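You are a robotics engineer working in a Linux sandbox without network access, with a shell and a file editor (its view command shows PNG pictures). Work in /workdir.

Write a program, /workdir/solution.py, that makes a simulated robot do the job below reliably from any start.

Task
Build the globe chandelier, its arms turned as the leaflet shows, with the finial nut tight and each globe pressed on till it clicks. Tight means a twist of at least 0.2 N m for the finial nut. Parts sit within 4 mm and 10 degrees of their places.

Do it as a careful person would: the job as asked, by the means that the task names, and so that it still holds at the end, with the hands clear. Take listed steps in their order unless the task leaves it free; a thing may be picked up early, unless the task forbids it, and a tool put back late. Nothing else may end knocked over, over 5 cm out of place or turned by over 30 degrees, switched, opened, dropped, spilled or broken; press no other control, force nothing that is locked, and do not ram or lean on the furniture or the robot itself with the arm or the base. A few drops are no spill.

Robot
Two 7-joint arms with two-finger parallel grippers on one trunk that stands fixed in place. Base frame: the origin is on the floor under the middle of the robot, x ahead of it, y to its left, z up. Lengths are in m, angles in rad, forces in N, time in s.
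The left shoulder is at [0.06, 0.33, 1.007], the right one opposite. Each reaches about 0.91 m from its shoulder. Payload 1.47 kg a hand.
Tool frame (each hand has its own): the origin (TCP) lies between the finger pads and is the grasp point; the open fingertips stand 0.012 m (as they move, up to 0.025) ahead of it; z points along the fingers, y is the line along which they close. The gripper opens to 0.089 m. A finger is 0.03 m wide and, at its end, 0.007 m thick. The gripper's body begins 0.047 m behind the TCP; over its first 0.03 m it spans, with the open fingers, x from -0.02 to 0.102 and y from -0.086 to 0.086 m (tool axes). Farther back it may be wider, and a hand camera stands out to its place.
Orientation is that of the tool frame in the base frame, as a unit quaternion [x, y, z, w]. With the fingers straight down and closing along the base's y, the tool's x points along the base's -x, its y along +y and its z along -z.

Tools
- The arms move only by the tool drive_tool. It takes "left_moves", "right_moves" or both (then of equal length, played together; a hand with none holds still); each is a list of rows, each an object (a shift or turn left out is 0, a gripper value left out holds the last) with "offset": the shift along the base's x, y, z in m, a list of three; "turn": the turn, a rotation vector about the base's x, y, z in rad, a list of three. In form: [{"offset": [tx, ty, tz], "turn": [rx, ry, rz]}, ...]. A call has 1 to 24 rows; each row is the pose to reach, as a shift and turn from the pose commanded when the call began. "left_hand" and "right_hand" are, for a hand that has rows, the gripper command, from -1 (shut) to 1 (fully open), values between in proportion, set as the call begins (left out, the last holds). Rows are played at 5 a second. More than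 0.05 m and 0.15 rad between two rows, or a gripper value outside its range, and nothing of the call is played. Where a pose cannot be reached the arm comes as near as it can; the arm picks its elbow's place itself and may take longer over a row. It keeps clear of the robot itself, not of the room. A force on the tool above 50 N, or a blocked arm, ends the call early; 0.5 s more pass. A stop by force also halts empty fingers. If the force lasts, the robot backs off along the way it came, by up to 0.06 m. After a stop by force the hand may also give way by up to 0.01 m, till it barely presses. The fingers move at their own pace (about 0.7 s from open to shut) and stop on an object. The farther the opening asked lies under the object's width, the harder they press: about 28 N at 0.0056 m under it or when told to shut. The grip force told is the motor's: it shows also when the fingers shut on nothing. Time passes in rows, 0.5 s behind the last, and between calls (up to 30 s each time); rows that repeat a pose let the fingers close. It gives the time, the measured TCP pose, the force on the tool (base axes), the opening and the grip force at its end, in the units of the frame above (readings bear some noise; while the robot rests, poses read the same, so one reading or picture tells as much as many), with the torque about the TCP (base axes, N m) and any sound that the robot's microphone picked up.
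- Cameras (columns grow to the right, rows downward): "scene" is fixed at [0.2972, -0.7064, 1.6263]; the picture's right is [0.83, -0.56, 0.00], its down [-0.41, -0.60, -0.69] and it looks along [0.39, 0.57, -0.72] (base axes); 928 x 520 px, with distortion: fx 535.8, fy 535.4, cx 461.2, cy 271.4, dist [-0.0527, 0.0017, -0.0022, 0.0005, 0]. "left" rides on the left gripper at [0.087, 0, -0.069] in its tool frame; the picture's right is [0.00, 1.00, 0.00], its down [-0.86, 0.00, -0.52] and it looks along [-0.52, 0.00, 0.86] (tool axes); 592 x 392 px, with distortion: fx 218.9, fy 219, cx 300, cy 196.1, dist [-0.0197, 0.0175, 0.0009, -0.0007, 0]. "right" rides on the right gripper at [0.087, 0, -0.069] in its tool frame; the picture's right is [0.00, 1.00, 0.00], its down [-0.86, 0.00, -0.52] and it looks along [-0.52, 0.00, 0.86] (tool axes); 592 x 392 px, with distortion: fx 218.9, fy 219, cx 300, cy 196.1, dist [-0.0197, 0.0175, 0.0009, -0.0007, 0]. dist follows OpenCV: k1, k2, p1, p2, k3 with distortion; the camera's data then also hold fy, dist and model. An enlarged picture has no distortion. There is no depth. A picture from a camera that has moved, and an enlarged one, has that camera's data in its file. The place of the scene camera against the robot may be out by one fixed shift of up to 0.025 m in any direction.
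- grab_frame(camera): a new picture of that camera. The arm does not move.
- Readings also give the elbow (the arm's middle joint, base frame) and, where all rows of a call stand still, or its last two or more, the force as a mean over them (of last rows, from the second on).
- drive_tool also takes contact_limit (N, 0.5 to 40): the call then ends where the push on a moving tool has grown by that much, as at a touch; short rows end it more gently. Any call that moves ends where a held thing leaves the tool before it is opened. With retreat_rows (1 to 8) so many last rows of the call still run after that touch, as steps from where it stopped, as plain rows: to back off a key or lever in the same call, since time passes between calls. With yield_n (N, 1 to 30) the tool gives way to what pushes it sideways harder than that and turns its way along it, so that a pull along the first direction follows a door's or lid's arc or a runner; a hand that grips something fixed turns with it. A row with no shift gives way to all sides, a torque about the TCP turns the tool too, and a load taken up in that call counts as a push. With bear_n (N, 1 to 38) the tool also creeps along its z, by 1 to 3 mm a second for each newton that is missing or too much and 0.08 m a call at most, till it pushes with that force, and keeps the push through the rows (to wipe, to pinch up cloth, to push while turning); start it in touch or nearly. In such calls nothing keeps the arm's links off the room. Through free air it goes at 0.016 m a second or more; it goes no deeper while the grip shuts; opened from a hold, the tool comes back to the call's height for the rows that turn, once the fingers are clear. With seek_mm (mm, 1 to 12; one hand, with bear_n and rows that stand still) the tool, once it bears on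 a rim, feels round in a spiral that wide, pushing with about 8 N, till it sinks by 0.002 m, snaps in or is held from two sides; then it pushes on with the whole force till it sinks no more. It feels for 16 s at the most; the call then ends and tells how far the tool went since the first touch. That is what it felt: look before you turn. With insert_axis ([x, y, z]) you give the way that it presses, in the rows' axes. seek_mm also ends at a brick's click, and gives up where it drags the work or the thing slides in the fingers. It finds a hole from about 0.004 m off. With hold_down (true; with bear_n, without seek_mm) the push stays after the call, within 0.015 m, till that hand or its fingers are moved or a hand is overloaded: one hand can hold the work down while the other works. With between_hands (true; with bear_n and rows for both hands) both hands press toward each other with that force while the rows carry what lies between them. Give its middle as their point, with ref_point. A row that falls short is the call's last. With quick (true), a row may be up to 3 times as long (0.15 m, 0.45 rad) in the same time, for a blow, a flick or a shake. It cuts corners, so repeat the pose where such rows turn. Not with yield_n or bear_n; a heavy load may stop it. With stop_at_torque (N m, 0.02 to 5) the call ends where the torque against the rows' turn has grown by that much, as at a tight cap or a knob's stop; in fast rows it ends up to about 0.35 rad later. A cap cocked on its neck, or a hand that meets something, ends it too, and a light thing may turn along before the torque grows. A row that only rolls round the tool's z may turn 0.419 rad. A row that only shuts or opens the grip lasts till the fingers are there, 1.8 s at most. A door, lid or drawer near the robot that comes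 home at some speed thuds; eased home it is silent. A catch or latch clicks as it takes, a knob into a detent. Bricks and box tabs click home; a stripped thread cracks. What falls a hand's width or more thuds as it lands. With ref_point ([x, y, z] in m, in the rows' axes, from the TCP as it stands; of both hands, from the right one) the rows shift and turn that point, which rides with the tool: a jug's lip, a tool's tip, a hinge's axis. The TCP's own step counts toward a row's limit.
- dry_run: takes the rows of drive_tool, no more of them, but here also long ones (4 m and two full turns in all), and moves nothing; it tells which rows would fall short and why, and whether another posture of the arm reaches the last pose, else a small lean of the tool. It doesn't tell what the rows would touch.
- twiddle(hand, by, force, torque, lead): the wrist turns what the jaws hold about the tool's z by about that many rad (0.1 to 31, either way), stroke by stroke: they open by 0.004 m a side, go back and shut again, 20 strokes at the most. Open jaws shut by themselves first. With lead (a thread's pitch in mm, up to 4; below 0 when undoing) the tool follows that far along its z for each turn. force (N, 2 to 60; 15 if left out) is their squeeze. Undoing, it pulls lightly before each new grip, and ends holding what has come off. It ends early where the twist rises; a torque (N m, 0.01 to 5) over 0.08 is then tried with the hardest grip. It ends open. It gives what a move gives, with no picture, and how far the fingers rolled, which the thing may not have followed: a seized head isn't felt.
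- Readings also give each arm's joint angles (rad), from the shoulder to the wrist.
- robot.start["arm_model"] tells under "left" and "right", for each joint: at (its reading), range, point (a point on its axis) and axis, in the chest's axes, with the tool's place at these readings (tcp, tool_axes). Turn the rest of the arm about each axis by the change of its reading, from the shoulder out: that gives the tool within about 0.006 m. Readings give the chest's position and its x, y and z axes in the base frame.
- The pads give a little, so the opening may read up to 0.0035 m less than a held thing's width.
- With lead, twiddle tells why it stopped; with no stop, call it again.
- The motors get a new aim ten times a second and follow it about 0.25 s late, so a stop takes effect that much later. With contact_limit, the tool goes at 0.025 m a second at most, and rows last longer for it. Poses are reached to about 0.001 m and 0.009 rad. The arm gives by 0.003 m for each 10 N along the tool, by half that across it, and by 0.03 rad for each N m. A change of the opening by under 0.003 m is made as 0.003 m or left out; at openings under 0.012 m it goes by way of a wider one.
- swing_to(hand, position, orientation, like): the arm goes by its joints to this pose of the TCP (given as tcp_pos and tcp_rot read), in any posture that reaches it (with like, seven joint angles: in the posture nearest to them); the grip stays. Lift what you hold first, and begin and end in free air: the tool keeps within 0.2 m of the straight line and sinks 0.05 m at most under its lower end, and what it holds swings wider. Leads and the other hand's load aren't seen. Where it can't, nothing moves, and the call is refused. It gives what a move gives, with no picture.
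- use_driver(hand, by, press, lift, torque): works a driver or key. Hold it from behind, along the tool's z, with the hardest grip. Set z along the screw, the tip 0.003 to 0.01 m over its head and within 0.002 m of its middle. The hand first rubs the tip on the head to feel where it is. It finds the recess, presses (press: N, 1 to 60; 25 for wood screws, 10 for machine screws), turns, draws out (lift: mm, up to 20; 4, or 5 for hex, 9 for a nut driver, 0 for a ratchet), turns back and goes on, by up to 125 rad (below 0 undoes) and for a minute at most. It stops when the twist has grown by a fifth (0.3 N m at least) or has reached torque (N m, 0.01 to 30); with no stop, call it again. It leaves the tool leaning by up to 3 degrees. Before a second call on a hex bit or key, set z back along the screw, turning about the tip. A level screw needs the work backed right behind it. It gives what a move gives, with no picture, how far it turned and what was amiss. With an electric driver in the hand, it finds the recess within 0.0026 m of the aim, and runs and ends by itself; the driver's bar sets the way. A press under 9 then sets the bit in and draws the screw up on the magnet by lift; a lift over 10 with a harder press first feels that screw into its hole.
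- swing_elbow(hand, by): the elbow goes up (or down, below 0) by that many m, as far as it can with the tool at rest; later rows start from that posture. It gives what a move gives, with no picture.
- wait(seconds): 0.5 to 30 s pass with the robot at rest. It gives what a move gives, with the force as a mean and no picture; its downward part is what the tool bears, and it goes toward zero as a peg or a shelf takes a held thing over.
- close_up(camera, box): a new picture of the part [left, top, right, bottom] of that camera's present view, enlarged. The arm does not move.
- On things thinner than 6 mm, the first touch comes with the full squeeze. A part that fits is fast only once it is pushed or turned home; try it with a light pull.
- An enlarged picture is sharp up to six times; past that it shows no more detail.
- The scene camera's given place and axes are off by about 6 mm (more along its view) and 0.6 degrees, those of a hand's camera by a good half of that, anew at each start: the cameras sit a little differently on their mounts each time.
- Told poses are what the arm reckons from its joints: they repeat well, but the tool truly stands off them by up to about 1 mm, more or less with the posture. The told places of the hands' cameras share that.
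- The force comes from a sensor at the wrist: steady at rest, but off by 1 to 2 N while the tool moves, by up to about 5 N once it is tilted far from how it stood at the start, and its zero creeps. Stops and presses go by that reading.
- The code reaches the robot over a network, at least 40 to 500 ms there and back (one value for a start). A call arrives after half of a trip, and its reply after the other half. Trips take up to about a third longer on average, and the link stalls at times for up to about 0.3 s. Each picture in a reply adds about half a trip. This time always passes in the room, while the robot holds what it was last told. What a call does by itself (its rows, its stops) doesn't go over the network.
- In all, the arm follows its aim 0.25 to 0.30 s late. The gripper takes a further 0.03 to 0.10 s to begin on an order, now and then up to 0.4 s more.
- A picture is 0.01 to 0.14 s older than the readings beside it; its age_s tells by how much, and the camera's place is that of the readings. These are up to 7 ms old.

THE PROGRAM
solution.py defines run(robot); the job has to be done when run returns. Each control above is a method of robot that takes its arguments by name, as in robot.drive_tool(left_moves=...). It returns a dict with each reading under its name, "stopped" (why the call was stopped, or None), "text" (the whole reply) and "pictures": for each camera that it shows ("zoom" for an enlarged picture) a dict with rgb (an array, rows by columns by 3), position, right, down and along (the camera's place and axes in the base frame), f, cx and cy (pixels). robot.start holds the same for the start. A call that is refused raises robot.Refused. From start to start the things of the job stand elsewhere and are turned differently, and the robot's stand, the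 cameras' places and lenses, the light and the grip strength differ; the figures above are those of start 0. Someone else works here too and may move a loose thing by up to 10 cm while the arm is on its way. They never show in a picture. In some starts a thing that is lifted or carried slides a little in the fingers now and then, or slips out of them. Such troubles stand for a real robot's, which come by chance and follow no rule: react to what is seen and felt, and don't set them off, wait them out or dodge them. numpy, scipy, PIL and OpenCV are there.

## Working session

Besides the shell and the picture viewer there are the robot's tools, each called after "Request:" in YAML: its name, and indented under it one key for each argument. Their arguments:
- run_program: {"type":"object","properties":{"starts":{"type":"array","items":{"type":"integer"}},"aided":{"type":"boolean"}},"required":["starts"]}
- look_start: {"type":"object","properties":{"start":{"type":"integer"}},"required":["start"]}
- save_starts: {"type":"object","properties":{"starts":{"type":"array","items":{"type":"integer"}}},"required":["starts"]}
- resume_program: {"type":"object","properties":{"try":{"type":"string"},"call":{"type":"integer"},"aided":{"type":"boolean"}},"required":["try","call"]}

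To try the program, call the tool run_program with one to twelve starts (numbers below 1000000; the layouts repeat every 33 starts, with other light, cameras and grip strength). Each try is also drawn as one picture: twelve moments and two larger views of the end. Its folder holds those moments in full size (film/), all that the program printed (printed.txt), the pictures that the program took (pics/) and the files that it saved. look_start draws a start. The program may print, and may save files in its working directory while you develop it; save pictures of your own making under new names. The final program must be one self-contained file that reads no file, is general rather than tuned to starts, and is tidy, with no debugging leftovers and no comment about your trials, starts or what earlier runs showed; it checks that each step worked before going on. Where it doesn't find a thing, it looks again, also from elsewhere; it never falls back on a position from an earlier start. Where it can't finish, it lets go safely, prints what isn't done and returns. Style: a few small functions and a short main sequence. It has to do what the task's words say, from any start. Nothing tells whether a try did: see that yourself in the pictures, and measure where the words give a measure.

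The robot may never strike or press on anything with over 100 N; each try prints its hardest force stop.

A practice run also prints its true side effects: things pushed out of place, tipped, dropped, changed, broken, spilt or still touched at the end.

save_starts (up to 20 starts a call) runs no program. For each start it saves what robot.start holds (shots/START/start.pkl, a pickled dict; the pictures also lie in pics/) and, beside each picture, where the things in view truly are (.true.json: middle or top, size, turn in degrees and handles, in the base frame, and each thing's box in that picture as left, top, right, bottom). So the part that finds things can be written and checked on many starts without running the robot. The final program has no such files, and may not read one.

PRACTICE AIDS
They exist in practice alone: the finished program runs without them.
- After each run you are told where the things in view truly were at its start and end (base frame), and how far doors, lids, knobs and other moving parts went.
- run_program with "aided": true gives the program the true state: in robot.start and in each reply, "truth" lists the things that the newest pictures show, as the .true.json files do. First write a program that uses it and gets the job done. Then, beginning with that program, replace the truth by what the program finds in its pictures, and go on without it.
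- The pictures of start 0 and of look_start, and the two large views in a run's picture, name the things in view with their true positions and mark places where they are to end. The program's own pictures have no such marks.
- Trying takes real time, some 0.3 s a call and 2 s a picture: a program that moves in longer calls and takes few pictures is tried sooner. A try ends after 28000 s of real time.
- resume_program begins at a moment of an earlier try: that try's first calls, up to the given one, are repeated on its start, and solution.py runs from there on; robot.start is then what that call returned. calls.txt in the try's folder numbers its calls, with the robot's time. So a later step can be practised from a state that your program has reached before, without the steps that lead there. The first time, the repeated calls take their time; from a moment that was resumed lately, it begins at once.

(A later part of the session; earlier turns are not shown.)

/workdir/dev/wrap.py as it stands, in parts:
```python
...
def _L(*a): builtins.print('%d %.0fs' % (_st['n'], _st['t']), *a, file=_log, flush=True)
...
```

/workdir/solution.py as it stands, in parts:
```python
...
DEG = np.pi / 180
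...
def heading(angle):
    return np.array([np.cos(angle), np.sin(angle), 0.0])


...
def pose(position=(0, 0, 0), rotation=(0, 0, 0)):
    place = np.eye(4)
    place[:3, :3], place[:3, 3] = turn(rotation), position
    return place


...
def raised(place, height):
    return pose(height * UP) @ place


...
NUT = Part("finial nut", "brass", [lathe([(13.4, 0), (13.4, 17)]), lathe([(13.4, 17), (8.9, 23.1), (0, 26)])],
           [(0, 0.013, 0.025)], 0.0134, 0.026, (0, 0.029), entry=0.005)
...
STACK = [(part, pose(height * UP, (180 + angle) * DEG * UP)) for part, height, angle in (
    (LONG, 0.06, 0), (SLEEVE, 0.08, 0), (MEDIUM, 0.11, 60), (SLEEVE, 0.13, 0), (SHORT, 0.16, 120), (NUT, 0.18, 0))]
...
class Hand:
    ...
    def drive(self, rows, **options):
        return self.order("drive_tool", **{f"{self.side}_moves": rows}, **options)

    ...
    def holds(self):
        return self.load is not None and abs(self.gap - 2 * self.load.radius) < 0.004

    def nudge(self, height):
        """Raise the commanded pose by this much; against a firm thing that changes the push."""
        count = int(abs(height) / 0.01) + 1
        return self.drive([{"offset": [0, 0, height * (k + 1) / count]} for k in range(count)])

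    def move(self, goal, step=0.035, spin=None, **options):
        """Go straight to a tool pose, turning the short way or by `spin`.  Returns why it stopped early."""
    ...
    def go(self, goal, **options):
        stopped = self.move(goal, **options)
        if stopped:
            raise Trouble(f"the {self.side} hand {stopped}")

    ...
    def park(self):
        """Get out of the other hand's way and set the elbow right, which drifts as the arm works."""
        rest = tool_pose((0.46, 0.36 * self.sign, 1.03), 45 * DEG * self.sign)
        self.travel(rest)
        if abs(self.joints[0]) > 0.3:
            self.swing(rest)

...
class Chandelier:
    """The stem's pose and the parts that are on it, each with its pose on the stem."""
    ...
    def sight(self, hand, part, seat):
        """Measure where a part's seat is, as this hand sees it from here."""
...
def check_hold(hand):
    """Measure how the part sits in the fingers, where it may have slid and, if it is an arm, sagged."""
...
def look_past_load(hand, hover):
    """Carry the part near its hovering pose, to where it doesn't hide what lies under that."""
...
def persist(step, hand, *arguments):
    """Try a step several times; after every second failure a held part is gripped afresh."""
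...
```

```bash
cd /workdir && cat src/d_steps.py; cat dev/wrap.py dev/build.sh dev/lg.sh; ls; ls dev
```

```text
# ---------------------------------------------------------------- the chandelier

SPOT = pose((0.57, -0.05, TABLE), 100 * DEG * UP)     # where both hands reach it; x along the long arm


class Chandelier:
    """The stem's pose and the parts that are on it, each with its pose on the stem."""

    def __init__(self):
        self.place, self.parts = None, []

    def pieces(self):
        if self.place is None:
            return []
        return [moved(piece, self.place @ seat) for part, seat in [(STEM, pose())] + self.parts for piece in part.shape]

    def core(self):
        """The stem with the hubs, sleeves and nut that are on it."""
        stacked = [(part, seat) for part, seat in self.parts if part is not GLOBE]
        top = max([0.06] + [seat[2, 3] + part.height for part, seat in stacked])
        rings = [moved(piece, seat) for part, seat in stacked for piece in (hub_shape() if part.reach else part.shape)]
        return replace(STEM, shape=stem_shape(top * 1000) + rings)

    def stands_at(self, place):
        self.place = pose((*place[:2, 3], TABLE), bearing(place[:3, 0]) * UP)

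    def sight(self, hand, part, seat):
        """Measure where a part's seat is, as this hand sees it from here."""
        if part is GLOBE:
            socket = raised(self.place @ seat, -SOCKET.height)
            return raised(hand.measure(SOCKET, socket, (0.012, 0.012), (0.008, 0.008, 0.001)), SOCKET.height)
        stem = hand.measure(self.core(), self.place, (0.008, 0.008), (0.003, 0.003, 0.0007, 0, 0, 1.5 * DEG))
        self.stands_at(stem)
        return stem @ seat


# ---------------------------------------------------------------- finding and picking up

def lookouts(hand, part):
    """Tool poses from which to look over the table, the most promising first."""
    stands = [(0.6, 0.33, 20), (0.6, 0.04, 0), (0.6, 0.5, 45), (0.62, 0.33, 110), (0.55, 0.3, 180)]
    return [tool_pose((x, y * hand.sign, 1.03), yaw * DEG * hand.sign) for x, y, yaw in stands[part is STEM:]]


def locate(hand, part, guess, slack):
    """Measure a loose part that stands within `slack` of a guess."""
    height, yaw = part.play
    return hand.measure(part, guess, (slack, slack, height, 0, 0, yaw), (slack, slack, height + 0.0015, 0, 0, 3 * yaw))


def find(hand, part, chandelier):
    """Look for a loose part.  Returns its pose and a map of the room round it."""
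    hand.release()
    for lookout in lookouts(hand, part):
        hand.travel(lookout)
        view = hand.overview(chandelier.pieces())
        guesses = spot(view, part)
        if part is GLOBE:       # first those that the finished arms would overhang
            guesses.sort(key=lambda guess: norm((guess - chandelier.place)[:2, 3]))
        for guess in guesses:
            with suppress(Trouble):
                place = locate(hand, part, guess, 0.018)
                return place, room_plan(view, part, place)
    raise Trouble(f"the {part.name} is nowhere to be seen")


def grip_pose(part, place, lean=0.0):
    """The tool pose that holds a part; the camera lies on the side of the part's -x."""
    x, z = part.grip
    return backed(place @ tool_pose((x, 0, z - 0.012 + 0.011 * abs(np.sin(lean))), 0, lean), 0.012)


def turned_for_room(part, place, yaws, room, chandelier):
    """The pose of a round part, turned to the first of the yaws that leaves the gripper most room."""
    fingers = block((-0.015, 0, 0.015), np.outer((-1, 1), part.opening / 2 + np.array([0.004, 0.014])).ravel(), (0,))
    obstacles = np.vstack(chandelier.pieces())

    def freedom(option):
        return (np.minimum(room_at(room, moved(fingers, option)), 0.02).mean()
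                + min(clearance(grip_pose(part, option), obstacles), 0.01))

    return max((pose(place[:3, 3], yaw * UP) for yaw in yaws), key=freedom)


def take(hand, part, place, lean=0.0):
    """Come down on a part, shut the fingers on it and lift it clear."""
    hand.release(part.opening)
    hand.travel(pose(0.02 * place[:3, 0]) @ backed(grip_pose(part, place, lean), 0.08))
    place = locate(hand, part, place, 0.008)
    grasp = grip_pose(part, place, lean)
    hand.go(backed(grasp, 0.05))
    if not hand.move(grasp, contact_limit=5):
        hand.grip(0)
        hand.load, hand.hold, hand.source = part, inv(hand.place) @ place, hand.place
    if hand.holds():
        hand.move(raised(hand.place, 0.08), step=0.015)
    if not hand.holds():
        hand.release(part.opening)
        hand.go(backed(grasp, 0.08))
        raise Trouble(f"the {part.name} is not in the fingers")


def set_down(hand, tool, height=TRAVEL):
    """Carry the held part at this height to a tool pose at which it stands on the table, and let go."""
    hand.travel(raised(tool, 0.03), height)
    hand.move(raised(tool, -0.003), step=0.003, contact_limit=3)
    hand.release(hand.load.opening)
    hand.go(backed(hand.place, 0.08))


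def fetch(hand, part, place, room, chandelier):
    """Bring a part that lies too far out for an upright grip to a free place nearer by."""
    if part.reach:
        part, place = replace(part, grip=(0, 0.0275), radius=0.016, opening=0.055), place @ pose(rotation=np.pi * UP)
    else:
        yaws = bearing(hand.shoulder - place[:3, 3]) + np.array([0, -20, 20, -40, 40]) * DEG
        place = turned_for_room(part, place, yaws, room, chandelier)
    spine = np.outer(np.linspace(-1, 1, 15) * part.reach, place[:3, 0])
    clear = np.minimum(room_at(room, PLAN[..., None, :] + spine).min(-1), 0.055)
    cost = norm(PLAN - place[:3, 3], axis=-1) - 20 * clear + (hand.distance(PLAN) > 0.67) * 10
    take(hand, part, place, -30 * DEG)
    way = (PLAN.reshape(-1, 3)[cost.argmin()] - place[:3, 3])
    set_down(hand, pose(way) @ hand.source, hand.place[2, 3])


def pick_up(hand, part, chandelier):
    for _ in range(3):
        place, room = find(hand, part, chandelier)
        if not part.reach:      # the camera keeps to the near side, away from the leaflet
            yaws = (90, 60, 30) if part is GLOBE else (-90, -75, -60, -45, -30, 90, 75, 60, 45, 30)
            place = turned_for_room(part, place, np.array(yaws) * DEG, room, chandelier)
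        if hand.distance(grip_pose(part, place)[:3, 3]) < 0.7:
            return take(hand, part, place)
        fetch(hand, part, place, room, chandelier)
    raise Trouble(f"the {part.name} is out of reach")


# ---------------------------------------------------------------- the stem

def bring_stem(hand, chandelier):
    """Slide the stem, which is too heavy to lift, to where both hands reach all of it."""
    stem, _ = find(hand, STEM, chandelier)
    stem = pose(stem[:3, 3], (wrap(bearing(stem[:3, 0]) - 85 * DEG, 60 * DEG) + 85 * DEG) * UP)
    by_flats = tool_pose(0.11 * UP, -90 * DEG, 50 * DEG)
    hand.release(STEM.opening)
    hand.travel(backed(stem @ by_flats, 0.1))
    grasp = locate(hand, replace(STEM, play=(0, 5 * DEG)), stem, 0.008) @ by_flats
    hand.go(backed(grasp, 0.06))
    unloaded = hand.force[2]
    if not hand.move(grasp, contact_limit=6):
        hand.grip(0)
    if abs(hand.gap - 0.0145) < 0.003:
        lift = 0.0
        while unloaded - hand.force[2] < 9 and lift < 0.015:        # bear part of its weight
            hand.nudge(0.0015)
            lift += 0.0015
        hand.move(raised(SPOT @ by_flats, hand.place[2, 3] - TABLE - by_flats[2, 3]), step=0.008)
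        hand.nudge(-lift)
    hand.release(STEM.opening)
    hand.go(backed(hand.place, 0.08))
    chandelier.stands_at(locate(hand, replace(STEM, play=(0, 12 * DEG)), SPOT, 0.012))


def calibrate(hand, chandelier):
    """Find how the camera sits on the hand by rolling the wrist above the bare stem."""
    stem, views = chandelier.place, []
    outward = bearing(stem[:3, 3] - hand.shoulder)
    position = stem[:3, 3] + (TRAVEL - TABLE) * UP - 0.04 * heading(outward)
    hand.release()
    for twist in (45, 135, 225, 315):
        hand.travel(tool_pose(position, outward + twist * DEG * hand.sign))
        views += hand.close_ups(STEM, stem, 0.008)
    spread = [0.005, 0.005, 0, 0.003, 0.003, 0.1] + [0.003] * 3 + [0.007] * 3
    x, _ = refine(views, STEM.shape[:1], stem, np.zeros(12), spread, (10, 6, 3, 2))
    x, match = refine(views, STEM.shape, stem, x, spread, (8, 5, 3, 2, 1.5, 1.5))
    if match < MATCH:
        raise Trouble("the stem is not where it stood")
    hand.fix = hand.fix + x[6:]
    chandelier.stands_at(stem @ pose(x[:3], x[3:6]))
    hand.park()


# ---------------------------------------------------------------- mounting the parts

def check_hold(hand):
    """Measure how the part sits in the fingers, where it may have slid and, if it is an arm, sagged."""
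    part, swivel = hand.load, 0 if hand.load is GLOBE else DEG
    spread = (0.003, 0.0005, 0.003, 0.5 * swivel, 3 * swivel, 0.5 * DEG if part.reach else 0)
    pivot, best, best_match = pose((part.grip[0], 0, 0.006)), None, MATCH
    views = hand.close_ups(part, hand.place @ hand.hold, 0.012)
    for sag in (0, 3, 6, 9) if part.reach else (0,):
        guess = hand.place @ hand.hold @ pivot @ pose(rotation=(0, sag * DEG, 0)) @ inv(pivot)
        place, match = fit(views, part.shape, guess, (0.005, 0, 0.006, 0, 2 * DEG if part.reach else 0), spread)
        if match > best_match:
            best, best_match = place, match
    if best is None or not hand.holds():
        raise Trouble(f"the {part.name} does not sit right in the fingers")
    hand.hold = inv(hand.place) @ best


def look_past_load(hand, hover):
    """Carry the part near its hovering pose, to where it doesn't hide what lies under that."""
    tool = hover @ inv(hand.hold)
    yaw = attitude(tool)[1]
    sides = (0.045, -0.045) if hand.load.reach else (0,)
    spots = [hover[:3, 3] + 0.03 * heading(yaw) + side * heading(yaw + np.pi / 2) for side in sides]
    hand.travel(tool_pose((*min(spots, key=hand.distance)[:2], tool[2, 3] + 0.012), yaw))


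def lower(hand, hover, depth):
    """Lower the held part from its hovering pose onto its peg, giving way where it rubs."""
    part, start, reached, before = hand.load, hover @ inv(hand.hold), 0.0, -1.0
    hand.go(start)
    while before + 0.001 < reached < depth - 0.002 and hand.holds():
        hand.move(raised(hand.aim, reached - depth), step=0.004, contact_limit=6)
        before, reached = reached, start[2, 3] - hand.place[2, 3]
    if reached < part.entry:
        hand.go(start, step=0.005)
        raise Trouble(f"the {part.name} did not go on")


def tighten(hand):
    """Screw the nut down till the twist rises to 0.35 N m."""
    axis = hand.place[:2, 3]
    for _ in range(6):
        if "torque" in (hand.order("twiddle", hand=hand.side, by=31, force=15, torque=0.35, lead=1.25) or ""):
            return
        hand.go(tool_pose((*axis, hand.place[2, 3]), attitude(hand.place)[1]))
    raise Trouble("the finial nut does not get tight")


def put_on(hand, chandelier, part, seat):
    """Bring the held part down on its seat and let go."""
    rise = 0.022 if part is GLOBE else 0.195 - seat[2, 3]       # 5 mm above the peg or the stem's tip
    look_past_load(hand, raised(chandelier.place @ seat, rise))
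    hover = raised(chandelier.sight(hand, part, seat), rise)
    check_hold(hand)
    lower(hand, hover, min(rise + 0.002, 0.082 if part is SLEEVE else 1))      # deeper, the palm would meet the stem
    if part is NUT:
        tighten(hand)
    hand.release(part.opening)


def seen_on_seat(hand, chandelier, part, seat):
    """Look, from two sides if need be, whether the part is on its seat; if so, note that."""
    place, yaw = chandelier.place @ seat, 4 * DEG if part.reach else 0
    slack = 0.01 if part is GLOBE else 0.002
    for roll in (0, 40 * DEG):
        with suppress(Trouble):
            hand.travel(hand.aloft(raised(grip_pose(part, place), 0.07) @ pose(rotation=-roll * hand.sign * UP)))
            found = hand.measure(part, place, (slack, slack * (not yaw), 0.006, 0, 0, yaw), (slack, slack, 0.005, 0, 0, yaw))
            if abs(found[2, 3] - place[2, 3]) < (0.008 if part is GLOBE else 0.0035):
                chandelier.parts.append((part, inv(chandelier.place) @ raised(found, place[2, 3] - found[2, 3])))
                return True
    return False


def mount(hand, chandelier, part, seat):
    """Put a part on the chandelier; one that is lost on the way is looked for again."""
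    if part is GLOBE and abs(wrap(hand.twist(grip_pose(part, chandelier.place @ seat)))) < 25 * DEG:
        seat = seat @ pose(rotation=45 * DEG * hand.sign * UP)
    if not hand.load:
        pick_up(hand, part, chandelier)
    try:
        put_on(hand, chandelier, part, seat)
    except Trouble:
        if hand.holds() or part is NUT:
            raise
        hand.release(part.opening)      # it left the fingers, maybe onto its peg
    if not seen_on_seat(hand, chandelier, part, seat):
        raise Trouble(f"the {part.name} is not on its seat")
    hand.park()


# ---------------------------------------------------------------- pressing the globes on

def touch_globe(hand, globe):
    """Rest the shut fingertips on top of a globe.  Returns how far it stands above its seat."""
    tool = raised(grip_pose(GLOBE, globe), GLOBE.height + 0.025 - GLOBE.grip[1])
    hand.release(0)
    hand.travel(raised(tool, 0.015))
    if not hand.move(raised(tool, -0.008), step=0.002, contact_limit=3):
        raise Trouble("there is no globe under the fingers")
    return hand.place[2, 3] - tool[2, 3]


def press_globe(hand):
    """Push on till the globe clicks, then ease off to a light push."""
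    rest, pushed = hand.force[2], 0.0
    while not hand.clicked and hand.force[2] - rest < 38 and pushed < 0.04:
        hand.nudge(-0.002)
        pushed += 0.002
    clicked = hand.clicked
    hand.nudge(pushed - 0.006)
    return clicked


def press_globes(left, right, chandelier):
    globes = [chandelier.place @ seat for part, seat in chandelier.parts if part is GLOBE]
    for hand, globe in zip((left, right), globes):
        print("stands", touch_globe(hand, globe))
    left.nudge(-0.004)
    print("click", press_globe(right), press_globe(left))
    left.nudge(0.02)
    right.nudge(0.02)
    print("stands", touch_globe(left, globes[0]), touch_globe(right, globes[1]))
    left.park()
    for globe in globes[2:]:
        print("stands", touch_globe(right, globe))
        print("click", press_globe(right))
        right.nudge(0.015)
        print("stands", touch_globe(right, globe))


# ---------------------------------------------------------------- the job

def stand_clear(hand, keep_load=False):
    """Put back what the hand holds, unless it is to keep it, and park it."""
    if hand.holds() and not keep_load:
        set_down(hand, hand.source)
    elif hand.load and not hand.holds():
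        hand.release(hand.load.opening)
    hand.park()


def persist(step, hand, *arguments):
    """Try a step several times; after every second failure a held part is gripped afresh."""
    for attempt in range(7):
        try:
            return step(hand, *arguments)
        except Trouble as trouble:
            print("trouble:", trouble)
            with suppress(Trouble):
                stand_clear(hand, keep_load=attempt % 2 == 0)
    return step(hand, *arguments)


def run(robot):
    left, right, chandelier = Hand(robot, "left"), Hand(robot, "right"), Chandelier()
    try:
        for hand in (right, left):
            hand.park()
        persist(bring_stem, left, chandelier)
        for hand in (left, right):
            persist(calibrate, hand, chandelier)
        for part, seat in STACK + GLOBES:
            persist(mount, left if part.reach else right, chandelier, part, seat)
        press_globes(left, right, chandelier)
    except Trouble as trouble:
        print("Not done:", trouble)
    for hand in (left, right):
        with suppress(Trouble):
            stand_clear(hand)


# ---- development wrapper
import builtins, pickle, time as _time, sys as _sys, traceback as _tb
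np.set_printoptions(precision=4, suppress=True, linewidth=250)
_log = open('log.txt', 'w'); _fits = open('fits.pkl', 'wb'); _st = {'n': 0, 't': 0, 'truth': []}
def _L(*a): builtins.print('%d %.0fs' % (_st['n'], _st['t']), *a, file=_log, flush=True)
def print(*a):
    _L('PRINT', *a); builtins.print('%d %.0fs' % (_st['n'], _st['t']), *[('%.4f' % x if isinstance(x, float) else str(x)[:90]) for x in a])
def _txt(p):
    r = Rotation.from_matrix(p[:3, :3]); y = bearing(p[:3, 0]); l = np.degrees(Rotation.from_matrix(turn(-y * UP) @ p[:3, :3]).as_rotvec())
    return '(%.4f %.4f %.4f y%.1f r%.1f p%.1f)' % (*p[:3, 3], y / DEG, l[0], l[1])
class _Proxy:
    def __init__(s, r): s._r = r; s.start = r.start; s.Refused = r.Refused
    def __getattr__(s, name):
        f = getattr(s._r, name)
        def call(**k):
            _st['n'] += 1
            try: r = f(**k)
            except s.Refused as e: _L('REFUSED', name, e); raise
            _st['t'] = r.get('time_s', _st['t'])
            if r.get('pictures'):
                _st['truth'] = r.get('truth', [])
                for p in r['pictures'].values(): p['id'] = _st['n']
            else:
                h = k.get('hand') or ('left' if 'left_moves' in k else 'right'); c = _sys._getframe(1); cs = []
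                while c and c.f_code.co_name not in ('persist', 'run'):
                    if c.f_code.co_name not in ('order', 'drive', 'move', 'go', 'nudge'): cs.append(c.f_code.co_name)
                    c = c.f_back
                T = pose(r[h + '_tcp_pos'], Rotation.from_quat(r[h + '_tcp_rot']).as_rotvec()); l, y = attitude(T)
                ex = {a: b for a, b in r.items() if not a.startswith(('left_', 'right_', 'chest', 'text', 'truth', 'pictures', 'time_s', 'stopped', 'arm_model')) and 'joints allow' not in a}
                _L(' ', h[0], '<'.join(cs[:2]), T[:3, 3], 'y%.0f l%.1f' % (y / DEG, norm(l) / DEG), 'F', r[h + '_contact_force'], 'T', r[h + '_ft_torque'], 'g', r[h + '_finger_gap'], 'q %.1f %.1f %.1f' % tuple(np.array(r[h + '_joint angles'])[[0, 1, 6]]),
                   ('STOP ' + r['stopped'][:130]) if r['stopped'] else '', str(ex)[:260] if ex else '')
            return r
        return call
_fit, _refine, _spot, _run = fit, refine, spot, run
def _dump(kind, views, *a):
    pickle.dump((kind, [({k: v for k, v in w.picture.items() if k != 'rgb'}, w.fix, cv2.imencode('.png', w.hidden)[1]) for w in views], *a), _fits); _fits.flush()
def fit(views, shape, place, span, spread):
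    out = _fit(views, shape, place, span, spread); p, q = out; c = _sys._getframe(1); part = c.f_locals['part']
    while c.f_code.co_name in ('measure', 'locate'): c = c.f_back
    who = c.f_code.co_name; key = {'long arm': 'long', 'medium arm': 'medium', 'short arm': 'short', 'finial nut': 'nut'}.get(part.name, part.name)
    _dump('fit', views, (part.name, who), [p.astype('f') for p in shape], place, span, spread, out)
    ts = [t for t in _st['truth'] if key in t['name']]; tr = ''
    if ts:
        t = min(ts, key=lambda t: norm(np.array(t['centre']) - p[:3, 3])); tr = 'truth %s z%.3f y%.0f t%s' % (t['centre'][:2], t['foot_top_z'][0], t['yaw'], t['tilt'])
    _L('FIT', who, part.name, [v.picture['id'] for v in views], _txt(p), 'q%.2f' % q, 'FAIL' if q < MATCH else '', 'd', ((inv(place) @ p)[:3, 3] * 1000).round(1), tr); return out
def refine(views, shape, place, x, spread, widths=(5, 3, 2, 1.5, 1.5)):
    out = _refine(views, shape, place, x, spread, widths)
    if len(spread) == 12:
        _dump('cal', views, ('stem', 'cal'), [p.astype('f') for p in shape], place, x, spread, out)
        _L('CAL', [v.picture['id'] for v in views][:1], (out[0] * np.tile(np.repeat([1000, 1 / DEG], 3), 2)).round(2), 'q%.2f' % out[1])
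    return out
def spot(view, part):
    out = _spot(view, part); _dump('spot', [view], (part.name, 'spot'), out); _L('SPOT', part.name, ['%.3f %.3f %.0f' % (*p[:2, 3], bearing(p[:3, 0]) / DEG) for p in out]); return out
def run(robot):
    try: _run(_Proxy(robot))
    except Exception: _L(_tb.format_exc()); raise
#!/bin/bash
# build.sh [dev]
cd /workdir; cat src/*.py > solution.py; [ "$1" = dev ] && cat dev/wrap.py >> solution.py; python -m py_compile solution.py && wc -l solution.py
#!/bin/bash
# lg.sh run from to [width]
d=$(ls -d /workdir/runs/$1* | tail -1)
awk -v a=$2 -v b=$3 '$1>=a && $1<=b' $d/log.txt | sed -e 's/stopped in row \([0-9]*\) ([a-z]* hand): /r\1 /; s/the force on the tool changed by as much as was asked.*/touch/; s/out of reach, approached as far as the arm can/OOR/; s/, /,/g; s/  */ /g' | cut -c1-${4:-230}
__pycache__
dev
fits.pkl
log.txt
pics
runs
shots
solution.py
src
start0
build.sh
dims.py
e1.py
e2.py
e3.py
e4.py
e5.py
e6.py
last.sh
lg.sh
lib0.py
mont.py
pv.py
refit.py
rf.py
vis.py
vt.py
wrap.py
```

```bash
cd /workdir && ls runs; for s in 0 1 2 4 5 6; do echo == $s; grep -n "put_on\|tighten\|lower" runs/014_start$s/log.txt | awk '{print $1}' | head -0; grep "finial nut" runs/014_start$s/log.txt | cut -c1-200; done
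```

```text
002_start0
003_start0
004_start0
005_start0
006_start0
007_start0
008_start0
009_start0
010_start0
011_start0
012_start0
013_start0
013_start1
013_start2
013_start3
014_start0
014_start1
014_start2
014_start4
014_start5
014_start6
== 0
310 559s SPOT finial nut ['0.758 -0.456 0']
311 559s FIT find finial nut [311] (0.7605 -0.4605 0.7403 y0.0 r-0.0 p-0.0) q0.98  d [ 2.5 -4.5  0.3] truth [0.758, -0.461] z0.740 y-103 t0
316 572s FIT take finial nut [316] (0.7590 -0.4637 0.7412 y169.4 r-0.0 p-0.0) q0.96  d [0.9 3.4 0.9] truth [0.758, -0.461] z0.740 y-103 t0
330 600s SPOT finial nut ['0.716 -0.452 0']
331 600s FIT find finial nut [331] (0.7186 -0.4540 0.7401 y-0.0 r0.0 p0.0) q0.98  d [ 2.6 -2.   0.1] truth [0.717, -0.455] z0.740 y-103 t0
335 608s FIT take finial nut [335] (0.7181 -0.4553 0.7411 y-90.0 r0.0 p0.0) q0.99  d [ 1.3 -0.5  1. ] truth [0.717, -0.455] z0.740 y-103 t0
345 626s FIT check_hold finial nut [345] (0.5763 -0.0767 0.9450 y-80.8 r0.1 p1.2) q0.82  d [-0.4  0.5 -1.2] truth [0.575, -0.078] z0.943 y-95 t1
349 636s PRINT trouble: the finial nut did not go on
356 644s FIT check_hold finial nut [356] (0.5804 -0.0769 0.9470 y-80.8 r-0.0 p0.6) q0.90  d [ 0.1  0.1 -0.7] truth [0.579, -0.078] z0.946 y-95 t1
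368 850s FIT seen_on_seat finial nut [368] (0.5737 -0.0476 0.9212 y-81.0 r0.0 p0.0) q0.93  d [-0.5 -1.2  1.2] truth [0.572, -0.049] z0.920 y-117 t0
== 1
240 377s SPOT finial nut ['0.724 -0.422 0']
241 377s FIT find finial nut [241] (0.7263 -0.4244 0.7403 y0.0 r0.0 p0.0) q0.97  d [ 2.3 -2.4  0.3] truth [0.726, -0.423] z0.740 y-87 t0
245 383s FIT take finial nut [245] (0.7257 -0.4237 0.7413 y-90.0 r0.0 p0.0) q1.00  d [-0.7 -0.6  1. ] truth [0.726, -0.423] z0.740 y-87 t0
255 398s FIT check_hold finial nut [255] (0.5751 -0.0802 0.9466 y-80.1 r0.4 p0.2) q0.97  d [-0.1 -0.3 -0.9] truth [0.575, -0.08] z0.946 y-75 t0
270 440s PRINT trouble: the finial nut does not get tight
276 449s SPOT finial nut []
278 452s SPOT finial nut []
280 456s SPOT finial nut []
282 459s SPOT finial nut []
284 462s SPOT finial nut []
284 462s PRINT trouble: the finial nut is nowhere to be seen
289 470s SPOT finial nut []
291 473s SPOT finial nut []
293 477s SPOT finial nut []
295 479s SPOT finial nut []
297 482s SPOT finial nut []
297 482s PRINT trouble: the finial nut is nowhere to be seen
302 490s SPOT finial nut []
304 494s SPOT finial nut []
306 498s SPOT finial nut []
308 501s SPOT finial nut []
310 504s SPOT finial nut []
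310 504s PRINT trouble: the finial nut is nowhere to be seen
315 513s SPOT finial nut []
317 515s SPOT finial nut []
319 519s SPOT finial nut []
321 522s SPOT finial nut []
323 524s SPOT finial nut []
323 524s PRINT trouble: the finial nut is nowhere to be seen
328 533s SPOT finial nut []
330 535s SPOT finial nut []
332 539s SPOT finial nut []
334 542s SPOT finial nut []
336 544s SPOT finial nut []
336 544s PRINT trouble: the finial nut is nowhere to be seen
341 553s SPOT finial nut []
343 556s SPOT finial nut []
345 559s SPOT finial nut []
347 562s SPOT finial nut []
349 564s SPOT finial nut []
349 564s PRINT trouble: the finial nut is nowhere to be seen
354 573s SPOT finial nut []
356 576s SPOT finial nut []
358 579s SPOT finial nut []
360 582s SPOT finial nut []
362 585s SPOT finial nut []
362 585s PRINT Not done: the finial nut is nowhere to be seen
== 2
209 301s SPOT finial nut ['0.724 -0.446 0']
210 301s FIT find finial nut [210] (0.7273 -0.4485 0.7402 y0.0 r-0.0 p0.0) q0.98  d [ 3.3 -2.5  0.2] truth [0.726, -0.449] z0.740 y-64 t0
214 307s FIT take finial nut [214] (0.7272 -0.4476 0.7412 y-90.0 r0.0 p0.0) q1.00  d [-0.9 -0.1  1. ] truth [0.726, -0.449] z0.740 y-64 t0
224 321s FIT check_hold finial nut [224] (0.5739 -0.0804 0.9465 y-79.4 r-0.3 p-0.3) q0.99  d [-0.3  0.9 -0.5] truth [0.574, -0.082] z0.945 y-53 t0
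236 489s FIT seen_on_seat finial nut [236] (0.5687 -0.0498 0.9215 y-79.5 r0.0 p0.0) q0.95  d [-0.3 -0.3  1.5] truth [0.569, -0.051] z0.920 y-74 t0
== 4
204 315s SPOT finial nut ['0.724 -0.428 0']
205 315s FIT find finial nut [205] (0.7268 -0.4292 0.7403 y-0.0 r-0.0 p0.0) q0.95  d [ 2.8 -1.2  0.3] truth [0.727, -0.427] z0.740 y-67 t0
209 322s FIT take finial nut [209] (0.7268 -0.4273 0.7411 y-90.0 r0.0 p0.0) q0.99  d [-1.9  0.   0.9] truth [0.727, -0.427] z0.740 y-67 t0
219 335s FIT check_hold finial nut [219] (0.5879 -0.0768 0.9471 y-79.5 r0.1 p0.1) q0.97  d [0.5 0.3 0.4] truth [0.588, -0.076] z0.946 y-56 t0
231 518s FIT seen_on_seat finial nut [231] (0.5813 -0.0480 0.9215 y-79.5 r0.0 p0.0) q0.96  d [-0.7 -0.5  1.5] truth [0.581, -0.048] z0.920 y-74 t0
== 5
210 298s SPOT finial nut ['0.734 -0.460 0']
211 298s FIT find finial nut [211] (0.7380 -0.4621 0.7403 y0.0 r0.0 p0.0) q0.98  d [ 4.  -2.1  0.3] truth [0.736, -0.461] z0.740 y-88 t0
215 303s FIT take finial nut [215] (0.7368 -0.4613 0.7409 y-90.0 r0.0 p0.0) q0.98  d [-0.8 -1.2  0.6] truth [0.736, -0.461] z0.740 y-88 t0
225 316s FIT check_hold finial nut [225] (0.5753 -0.0816 0.9472 y-79.5 r0.3 p0.1) q0.97  d [-0.4 -0.1 -0.7] truth [0.575, -0.082] z0.946 y-77 t0
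237 490s FIT seen_on_seat finial nut [237] (0.5695 -0.0505 0.9212 y-79.5 r0.0 p0.0) q0.95  d [-1.  -0.3  1.2] truth [0.569, -0.051] z0.920 y-96 t0
== 6
290 439s SPOT finial nut ['0.822 -0.328 0']
291 439s FIT find finial nut [291] (0.8233 -0.3292 0.7405 y0.0 r-0.0 p0.0) q1.00  d [ 1.3 -1.2  0.5] truth [0.825, -0.329] z0.740 y-99 t0
296 449s FIT take finial nut [296] (0.8216 -0.3256 0.7409 y-179.9 r0.0 p-0.0) q0.97  d [ 1.8 -3.5  0.4] truth [0.825, -0.329] z0.740 y-99 t0
310 477s SPOT finial nut ['0.720 -0.422 0']
311 477s FIT find finial nut [311] (0.7216 -0.4240 0.7404 y-0.0 r-0.0 p0.0) q0.98  d [ 1.6 -2.   0.4] truth [0.723, -0.424] z0.740 y-99 t0
315 484s FIT take finial nut [315] (0.7214 -0.4214 0.7411 y-90.0 r-0.0 p0.0) q0.99  d [-2.6 -0.2  0.6] truth [0.723, -0.424] z0.740 y-99 t0
325 498s FIT check_hold finial nut [325] (0.5847 -0.0777 0.9465 y-79.5 r0.3 p0.3) q0.90  d [-1.  -0.8  0.4] truth [0.586, -0.08] z0.945 y-89 t0
329 505s PRINT trouble: the finial nut did not go on
336 513s FIT check_hold finial nut [336] (0.5832 -0.0747 0.9465 y-79.2 r0.3 p0.3) q0.97  d [-0.4 -0.4 -0.5] truth [0.585, -0.077] z0.945 y-89 t1
348 682s FIT seen_on_seat finial nut [348] (0.5784 -0.0464 0.9220 y-79.4 r0.0 p0.0) q0.98  d [ 0.  -0.5  2. ] truth [0.58, -0.048] z0.920 y-110 t0
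```

```bash
cd /workdir && dev/lg.sh 014_start1 252 270 330; echo; dev/lg.sh 014_start2 222 236 330; echo; dev/lg.sh 014_start0 343 368 300; ls runs/014_start1 runs/014_start1/pics | head -30
```

```text
252 398s r travel<look_past_load [ 0.5754 -0.0802 0.9763] y-80 l0.4 F [0.4,0.1,-0.2] T [-0.02,0.08,-0.01] g 0.027 q 0.5 0.3 -1.3 
254 398s FIT sight stem [253,254] (0.5693 -0.0496 0.7407 y100.0 r-0.0 p-0.0) q0.78 d [0.6 0.5 0.7] truth [0.569,-0.049] z0.740 y-20 t0
255 398s FIT check_hold finial nut [255] (0.5751 -0.0802 0.9466 y-80.1 r0.4 p0.2) q0.97 d [-0.1 -0.3 -0.9] truth [0.575,-0.08] z0.946 y-75 t0
256 400s r lower<put_on [ 0.5702 -0.0492 0.9655] y-80 l0.2 F [0.4,0.6,-0.6] T [-0.09,0.08,-0.01] g 0.027 q 0.5 0.4 -1.2 
257 401s r lower<put_on [ 0.5693 -0.0492 0.957 ] y-80 l0.1 F [-1.4,0.0,-3.8] T [-0.03,0.04,-0.01] g 0.027 q 0.5 0.4 -1.2 STOP r4 touch
258 402s r lower<put_on [ 0.5709 -0.0498 0.96 ] y-80 l0.3 F [0.6,0.0,0.3] T [-0.03,0.08,-0.01] g 0.027 q 0.5 0.4 -1.2 STOP r3 touch
259 424s r tighten<put_on [ 0.5693 -0.0478 0.9565] y-140 l0.3 F [0.6,0.3,0.6] T [-0.06,0.1,-0.01] g 0.0 q 0.5 0.4 -0.2 STOP the grip shut on nothing {'heard': 'thud','fingers rolled': 4.189,'strokes': 2}
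260 424s r tighten<put_on [ 0.5715 -0.0495 0.9567] y-140 l0.3 F [0.6,0.0,0.5] T [0.0,0.1,-0.01] g 0.0 q 0.5 0.4 -0.2 
261 427s r tighten<put_on [ 0.5716 -0.0497 0.9566] y-140 l0.3 F [0.4,0.2,0.3] T [-0.04,0.07,-0.01] g 0.0 q 0.5 0.4 -0.2 STOP the jaws are shut,and hold nothing {'fingers rolled': 0.0,'strokes': 0}
262 428s r tighten<put_on [ 0.5701 -0.05 0.9566] y-140 l0.2 F [0.4,0.4,0.3] T [-0.07,0.07,0.0] g 0.0 q 0.5 0.4 -0.2 
263 430s r tighten<put_on [ 0.5701 -0.05 0.9566] y-140 l0.2 F [0.5,0.3,0.3] T [-0.05,0.08,0.0] g 0.0 q 0.5 0.4 -0.2 STOP the jaws are shut,and hold nothing {'fingers rolled': 0.0,'strokes': 0}
264 430s r tighten<put_on [ 0.5716 -0.0499 0.9565] y-140 l0.2 F [0.4,0.1,0.6] T [-0.03,0.07,-0.01] g 0.0 q 0.5 0.4 -0.2 
265 433s r tighten<put_on [ 0.5715 -0.0498 0.9565] y-140 l0.2 F [0.4,0.1,0.2] T [-0.02,0.07,-0.01] g 0.0 q 0.5 0.4 -0.2 STOP the jaws are shut,and hold nothing {'fingers rolled': 0.0,'strokes': 0}
266 434s r tighten<put_on [ 0.5699 -0.0499 0.9569] y-140 l0.2 F [0.3,0.0,0.6] T [0.0,0.06,-0.01] g 0.0 q 0.5 0.4 -0.2 
267 436s r tighten<put_on [ 0.5699 -0.05 0.9568] y-140 l0.2 F [0.7,0.2,0.5] T [-0.03,0.11,-0.01] g 0.0 q 0.5 0.4 -0.2 STOP the jaws are shut,and hold nothing {'fingers rolled': 0.0,'strokes': 0}
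268 437s r tighten<put_on [ 0.5715 -0.0497 0.9566] y-140 l0.3 F [0.4,0.2,0.4] T [-0.03,0.08,-0.01] g 0.0 q 0.5 0.4 -0.2 
269 439s r tighten<put_on [ 0.5715 -0.0497 0.9566] y-140 l0.3 F [0.4,0.2,0.6] T [-0.03,0.07,-0.01] g 0.0 q 0.5 0.4 -0.2 STOP the jaws are shut,and hold nothing {'fingers rolled': 0.0,'strokes': 0}
270 440s r tighten<put_on [ 0.5716 -0.0497 0.9567] y-140 l0.3 F [0.3,0.1,0.5] T [-0.02,0.06,-0.01] g 0.0 q 0.5 0.4 -0.2 
270 440s PRINT trouble: the finial nut does not get tight

223 321s FIT sight stem [222,223] (0.5691 -0.0500 0.7409 y100.5 r-0.0 p-0.0) q0.76 d [ 0.7 -0.8 0.9] truth [0.569,-0.051] z0.740 y-80 t0
224 321s FIT check_hold finial nut [224] (0.5739 -0.0804 0.9465 y-79.4 r-0.3 p-0.3) q0.99 d [-0.3 0.9 -0.5] truth [0.574,-0.082] z0.945 y-53 t0
225 322s r lower<put_on [ 0.5688 -0.0494 0.9649] y-80 l0.1 F [-0.4,-0.3,-1.7] T [0.06,-0.08,0.0] g 0.0268 q 0.7 0.4 -1.3 
226 324s r lower<put_on [ 0.5684 -0.0498 0.9579] y-80 l0.2 F [-0.5,-0.8,-0.6] T [0.07,0.03,0.02] g 0.0268 q 0.7 0.4 -1.3 STOP r5 touch
227 325s r lower<put_on [ 0.5684 -0.0498 0.9579] y-80 l0.2 F [0.0,-0.5,-0.4] T [0.05,0.04,0.02] g 0.0268 q 0.7 0.4 -1.3 STOP r3 touch
228 388s r tighten<put_on [ 0.5687 -0.0502 0.9538] y29 l1.1 F [-0.2,-0.4,0.1] T [0.06,-0.04,-0.01] g 0.0413 q 0.8 0.4 3.1 {'fingers rolled': 20.246,'strokes': 7}
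229 388s r tighten<put_on [ 0.5685 -0.0485 0.9536] y29 l0.0 F [0.5,-0.4,-0.3] T [0.06,0.05,0.0] g 0.0413 q 0.8 0.4 3.0 
230 448s r tighten<put_on [ 0.5689 -0.0503 0.9506] y48 l0.8 F [-0.5,-0.2,-0.6] T [0.05,-0.1,0.01] g 0.0413 q 0.7 0.4 2.7 {'fingers rolled': 15.359,'strokes': 6}
231 449s r tighten<put_on [ 0.5679 -0.0493 0.9506] y48 l0.3 F [0.0,-0.5,-1.0] T [0.06,-0.01,0.0] g 0.0413 q 0.7 0.4 2.8 
232 483s r tighten<put_on [ 0.5684 -0.05 0.9503] y147 l0.3 F [-0.4,-0.9,-0.7] T [0.14,-0.07,0.01] g 0.0408 q 0.5 0.4 1.1 STOP the twist at the wrist rose to the torque asked for {'fingers rolled': 2.653,'strokes': 4}
233 484s r grip<release [ 0.5684 -0.05 0.9503] y147 l0.3 F [-0.7,-0.8,-0.5] T [0.12,-0.12,0.01] g 0.0499 q 0.5 0.4 1.1 
234 485s r travel<seen_on_seat [ 0.5681 -0.0501 1.0147] y147 l0.3 F [-0.1,-0.7,-0.5] T [0.1,-0.04,0.01] g 0.0499 q 0.5 0.4 1.1 
235 489s r travel<seen_on_seat [ 0.5691 -0.0499 1.0199] y-79 l0.2 F [-0.5,-0.1,-0.4] T [0.02,-0.1,0.0] g 0.0499 q 0.2 0.4 -1.2 
236 489s FIT seen_on_seat finial nut [236] (0.5687 -0.0498 0.9215 y-79.5 r0.0 p0.0) q0.95 d [-0.3 -0.3 1.5] truth [0.569,-0.051] z0.920 y-74 t0

344 626s FIT sight stem [343,344] (0.5750 -0.0477 0.7408 y99.2 r-0.0 p-0.0) q0.71 d [ 0.5 -3.1 0.8] truth [0.572,-0.049] z0.740 y-80 t0
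345 626s FIT check_hold finial nut [345] (0.5763 -0.0767 0.9450 y-80.8 r0.1 p1.2) q0.82 d [-0.4 0.5 -1.2] truth [0.575,-0.078] z0.943 y-95 t1
346 631s r lower<put_on [ 0.5758 -0.0491 0.9672] y-81 l1.0 F [0.2,0.9,-0.8] T [-0.14,0.06,0.02] g 0.0269 q 0.6 0.4 -1.2 
347 632s r lower<put_on [ 0.5762 -0.0492 0.9622] y-81 l0.8 F [-0.3,1.0,-0.1] T [-0.13,-0.06,0.0] g 0.0269 q 0.6 0.4 -1.2 STOP r5 touch
348 634s r lower<put_on [ 0.5754 -0.0494 0.9623] y-81 l0.9 F [-0.4,0.9,0.4] T [-0.15,-0.03,0.01] g 0.0269 q 0.6 0.4 -1.2 STOP r3 touch
349 636s r lower<put_on [ 0.5746 -0.0464 0.9664] y-80 l1.4 F [-0.1,0.9,-0.5] T [-0.14,0.0,0.03] g 0.0269 q 0.6 0.4 -1.2 
349 636s PRINT trouble: the finial nut did not go on
350 637s r travel<park [ 0.574 -0.0461 1.0143] y-80 l1.8 F [0.1,1.2,-1.3] T [-0.18,0.03,0.02] g 0.0269 q 0.6 0.4 -1.2 
351 640s r travel<park [ 0.4591 -0.3595 1.0294] y-45 l0.3 F [-0.1,1.3,-1.1] T [-0.18,0.0,0.02] g 0.0269 q 0.3 -0.3 -2.4 
352 643s r travel<look_past_load [ 0.5797 -0.0761 1.0157] y-81 l0.1 F [-0.3,1.0,-1.2] T [-0.15,-0.03,0.0] g 0.0269 q 0.5 0.4 -1.3 
353 644s r travel<look_past_load [ 0.5802 -0.0775 0.9785] y-81 l0.1 F [-0.2,1.2,-0.6] T [-0.17,-0.02,0.02] g 0.0269 q 0.5 0.4 -1.3 
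355 644s FIT sight stem [354,355] (0.5750 -0.0478 0.7410 y99.0 r-0.0 p-0.0) q0.68 d [-0.1 0.1 1. ] truth [0.572,-0.049] z0.740 y-80 t0
356 644s FIT check_hold finial nut [356] (0.5804 -0.0769 0.9470 y-80.8 r-0.0 p0.6) q0.90 d [ 0.1 0.1 -0.7] truth [0.579,-0.078] z0.946 y-95 t1
357 648s r lower<put_on [ 0.574 -0.0475 0.9672] y-81 l0.6 F [-0.3,1.0,-1.1] T [-0.14,-0.02,0.01] g 0.0269 q 0.6 0.4 -1.2 
358 649s r lower<put_on [ 0.5738 -0.0481 0.9596] y-81 l0.8 F [-0.7,0.8,0.1] T [-0.14,-0.03,0.02] g 0.0269 q 0.6 0.4 -1.2 STOP r4 touch
359 651s r lower<put_on [ 0.5738 -0.0481 0.9596] y-81 l0.8 F [-0.8,0.6,0.2] T [-0.14,-0.02,0.03] g 0.0269 q 0.6 0.4 -1.2 STOP r2 touch
360 716s r tighten<put_on [ 0.5742 -0.0492 0.9568] y29 l0.5 F [-0.1,0.8,-0.2] T [-0.13,0.0,0.02] g 0.041 q 0.8 0.4 3.1 {'fingers rolled': 20.071,'strokes': 7}
361 717s r tighten<put_on [ 0.5747 -0.0479 0.957 ] y29 l0.3 F [-0.4,0.6,-0.6] T [-0.09,-0.04,0.01] g 0.041 q 0.8 0.4 3.1 
362 777s r tighten<put_on [ 0.5742 -0.0498 0.9553] y49 l0.9 F [0.2,0.8,0.2] T [-0.14,0.05,0.02] g 0.041 q 0.7 0.4 2.7 {'fingers rolled': 15.359,'strokes': 6}
363 778s r tighten<put_on [ 0.574 -0.0483 0.9553] y49 l0.1 F [0.1,1.0,-0.1] T [-0.17,0.02,0.01] g 0.041 q 0.7 0.4 2.7 
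364 842s r tighten<put_on [ 0.574 -0.0494 0.9549] y105 l0.4 F [0.1,0.5,-0.3] T [-0.09,0.03,0.02] g 0.0402 q 0.5 0.4 1.8 STOP the twist at the wrist rose to the torque asked for {'fingers rolled': 4.974,'strokes': 8}
365 844s r grip<release [ 0.574 -0.0494 0.9549] y105 l0.4 F [0.1,0.6,-0.4] T [-0.1,0.03,0.02] g 0.0499 q 0.5 0.4 1.8 
366 845s r travel<seen_on_seat [ 0.5737 -0.049 1.0144] y105 l0.4 F [0.7,1.1,-0.8] T [-0.18,0.12,0.02] g 0.0499 q 0.5 0.4 1.8 
367 850s r travel<seen_on_seat [ 0.575 -0.0482 1.0194] y-81 l0.1 F [0.2,0.4,-0.4] T [-0.08,0.06,0.01] g 0.0499 q 0.2 0.4 -1.1 
368 850s FIT seen_on_seat finial nut [368] (0.5737 -0.0476 0.9212 y-81.0 r0.0 p0.0) q0.93 d [-0.5 -1.2 1.2] truth [0.572,-0.049] z0.920 y-117 t0
runs/014_start1:
calls.txt
film
film.png
fits.pkl
log.txt
pics
printed.txt
solution.py

runs/014_start1/pics:
000_left.json
000_left.png
000_right.json
000_right.png
000_scene.json
000_scene.png
012_left.json
012_left.png
013_zoom.json
013_zoom.png
014_zoom.json
014_zoom.png
019_zoom.json
019_zoom.png
020_zoom.json
020_zoom.png
034_zoom.json
034_zoom.png
035_zoom.json
```

```bash
cd /workdir && cat dev/rf.py && python dev/rf.py 014_start0 343 355 && cp /tmp/o.png /tmp/o1.png
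```

```text
# records of a run: recs(run) yields dicts with views rebuilt from the saved pictures
from vt import *
import os
def picmap(d):
    calls=[int(l.split()[0]) for l in open(d+'/calls.txt') if l.split()[-1] in ('grab_frame','close_up')]
    files=sorted(f for f in glob.glob(d+'/pics/*.png') if not os.path.basename(f).startswith('000'))
    files.sort(key=lambda f:int(os.path.basename(f).split('_')[0]))
    return dict(zip(calls,files))
def recs(run,want=lambda r:True):
    d='/workdir/runs/'+run; pm=picmap(d); f=open(d+'/fits.pkl','rb')
    while True:
        try: r=pickle.load(f)
        except (EOFError,pickle.UnpicklingError): return
        o=dict(kind=r[0],name=r[2],ids=[p['id'] for p,_,_ in r[1]],rest=r[3:],run=run)
        if not want(o) or any(i not in pm for i in o['ids']): continue
        vs=[]
        for p,fix,h in r[1]:
            p=dict(p); p['rgb']=cv2.imread(pm[p['id']])[...,::-1].copy(); v=View(p,fix); v.hidden=cv2.imdecode(h,0); vs.append(v)
        o['views']=vs; yield o
def sheet(ims,out,cols=2,w=700):
    h=w*2//3; cs=[]
    for im in ims:
        s=min(w/im.shape[1],h/im.shape[0]); im=cv2.resize(im,None,fx=s,fy=s,interpolation=cv2.INTER_AREA); c=np.zeros((h,w,3),np.uint8); c[:im.shape[0],:im.shape[1]]=im[:h,:w]; cs.append(c)
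    while len(cs)%cols: cs.append(np.zeros((h,w,3),np.uint8))
    cv2.imwrite(out,np.vstack([np.hstack(cs[i:i+cols]) for i in range(0,len(cs),cols)])[...,::-1])
if __name__=='__main__':
    # rf.py run id id ... -> /tmp/o.png
    ids=set(map(int,sys.argv[2:])); ims=[]
    for r in recs(sys.argv[1],lambda r:ids&set(r['ids'])):
        for v in r['views']:
            if r['kind']=='fit': im=draw(v,[np.array(p,float) for p in r['rest'][0]],r['rest'][-1][0])
            else: im=draw(v)
            cv2.putText(im,'%d %s'%(v.picture['id'],r['name']),(4,20),0,.6,(255,255,0),1); ims.append(im)
    sheet(ims,'/tmp/o.png',*((2,700) if len(ims)<=4 else (3,520) if len(ims)<=9 else (4,400)))
```

View /tmp/o1.png

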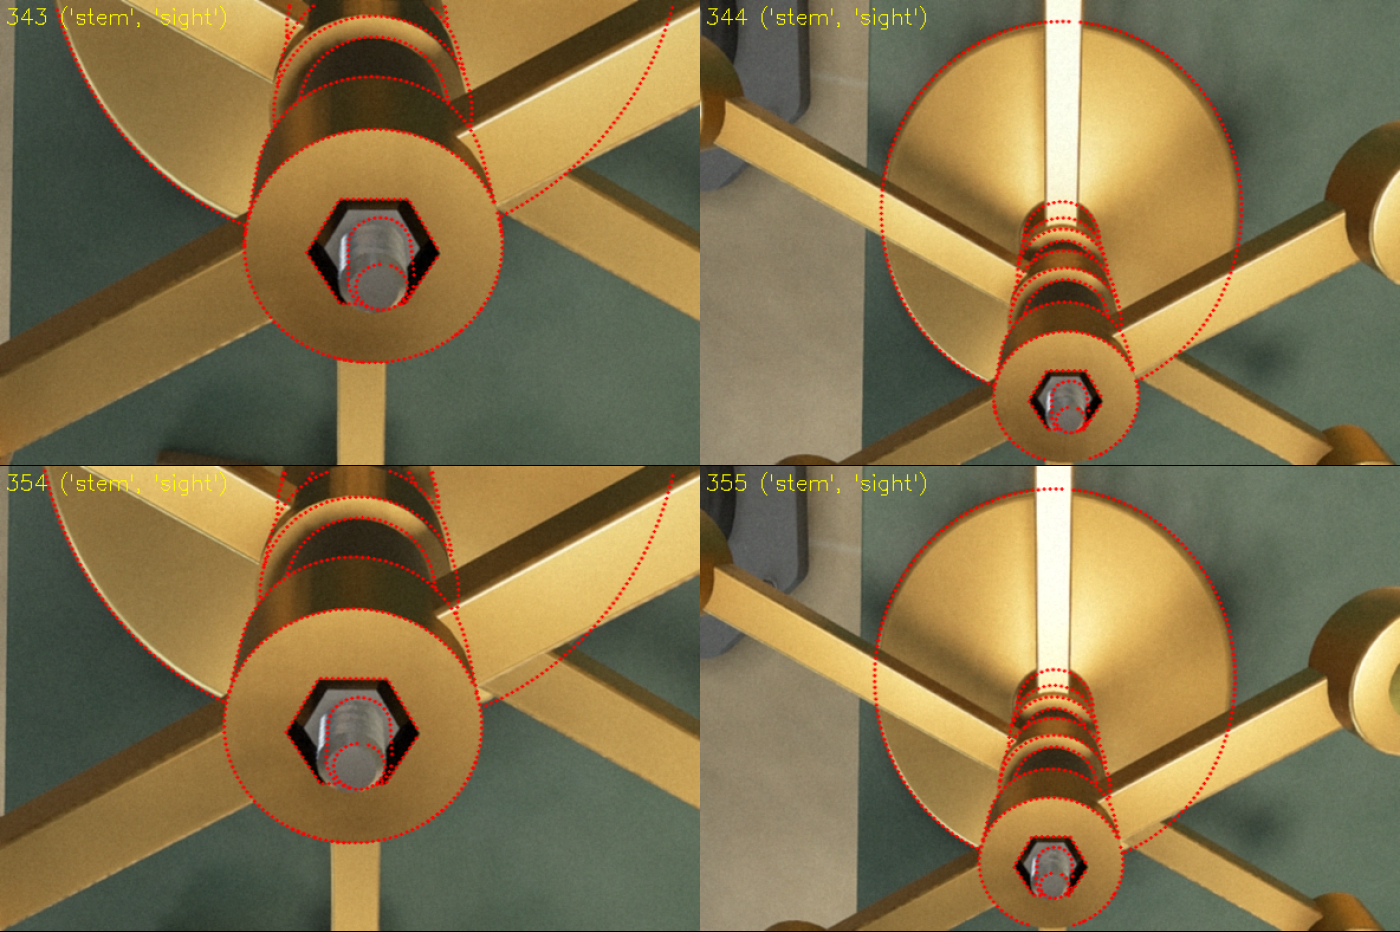

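```bash
cd /workdir && cat > dev/e7.py <<'EOF'


def run(robot):
    left, right, chandelier = Hand(robot, "left"), Hand(robot, "right"), Chandelier()
    for hand in (right, left):
        hand.park()
    persist(bring_stem, left, chandelier)
    left.park()
    persist(calibrate, right, chandelier)
    hand, part, seat = right, NUT, STACK[-1][1]
    persist(pick_up, right, NUT, chandelier)
    still = [{"offset": [0, 0, 0]}]
    def roll(by, **o):
        n = int(abs(by) / 0.3) + 1
        ref = (hand.place @ hand.hold)[:3, 3] - hand.place[:3, 3]
        return hand.drive([{"turn": [0, 0, by * (k + 1) / n]} for k in range(n)], ref_point=list(ref), **o)
    def say(what, start):
        _L('EXP', what, ((hand.place - start)[:3, 3] * 1000).round(1), hand.force, hand.gap)
    for k, (r, a) in enumerate([(0, 0), (1, 0), (2, 90), (3, 180), (1.5, 270), (2.5, 45), (0, 0), (4, 135)]):
        rise = 0.015
        look_past_load(hand, raised(chandelier.place @ seat, rise))
        hover = raised(chandelier.sight(hand, part, seat), rise)
        check_hold(hand)
        start = hover @ inv(hand.hold)
        hand.go(pose(r / 1000 * heading(a * DEG)) @ start)
        _L('EXP ---', r, a); say('hover', start)
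        hand.move(raised(hand.aim, -0.012), step=0.004, contact_limit=4); say('touch', start)
        if k % 2 == 0 or r > 1.6:
            hand.drive(still * 3, bear_n=8, seek_mm=4); say('seek', start)
        else:
            hand.drive(still * 8, bear_n=5); say('bear', start)
        roll(1.2, bear_n=4); say('back', start)
        roll(-4.5, bear_n=4); say('forward', start)
        hand.nudge(0.003); say('pull3', start)
        hand.nudge(0.002); say('pull5', start)
        hand.nudge(-0.005); say('rest', start)
        roll(5.0); say('undo', start)
        st = hand.move(raised(hand.aim, 0.015), step=0.004, contact_limit=10); say('lift', start)
        if st or not hand.holds():
            break
EOF
cat src/*.py dev/e7.py dev/wrap.py > solution.py && python -m py_compile solution.py
```

```text
(no output)
```

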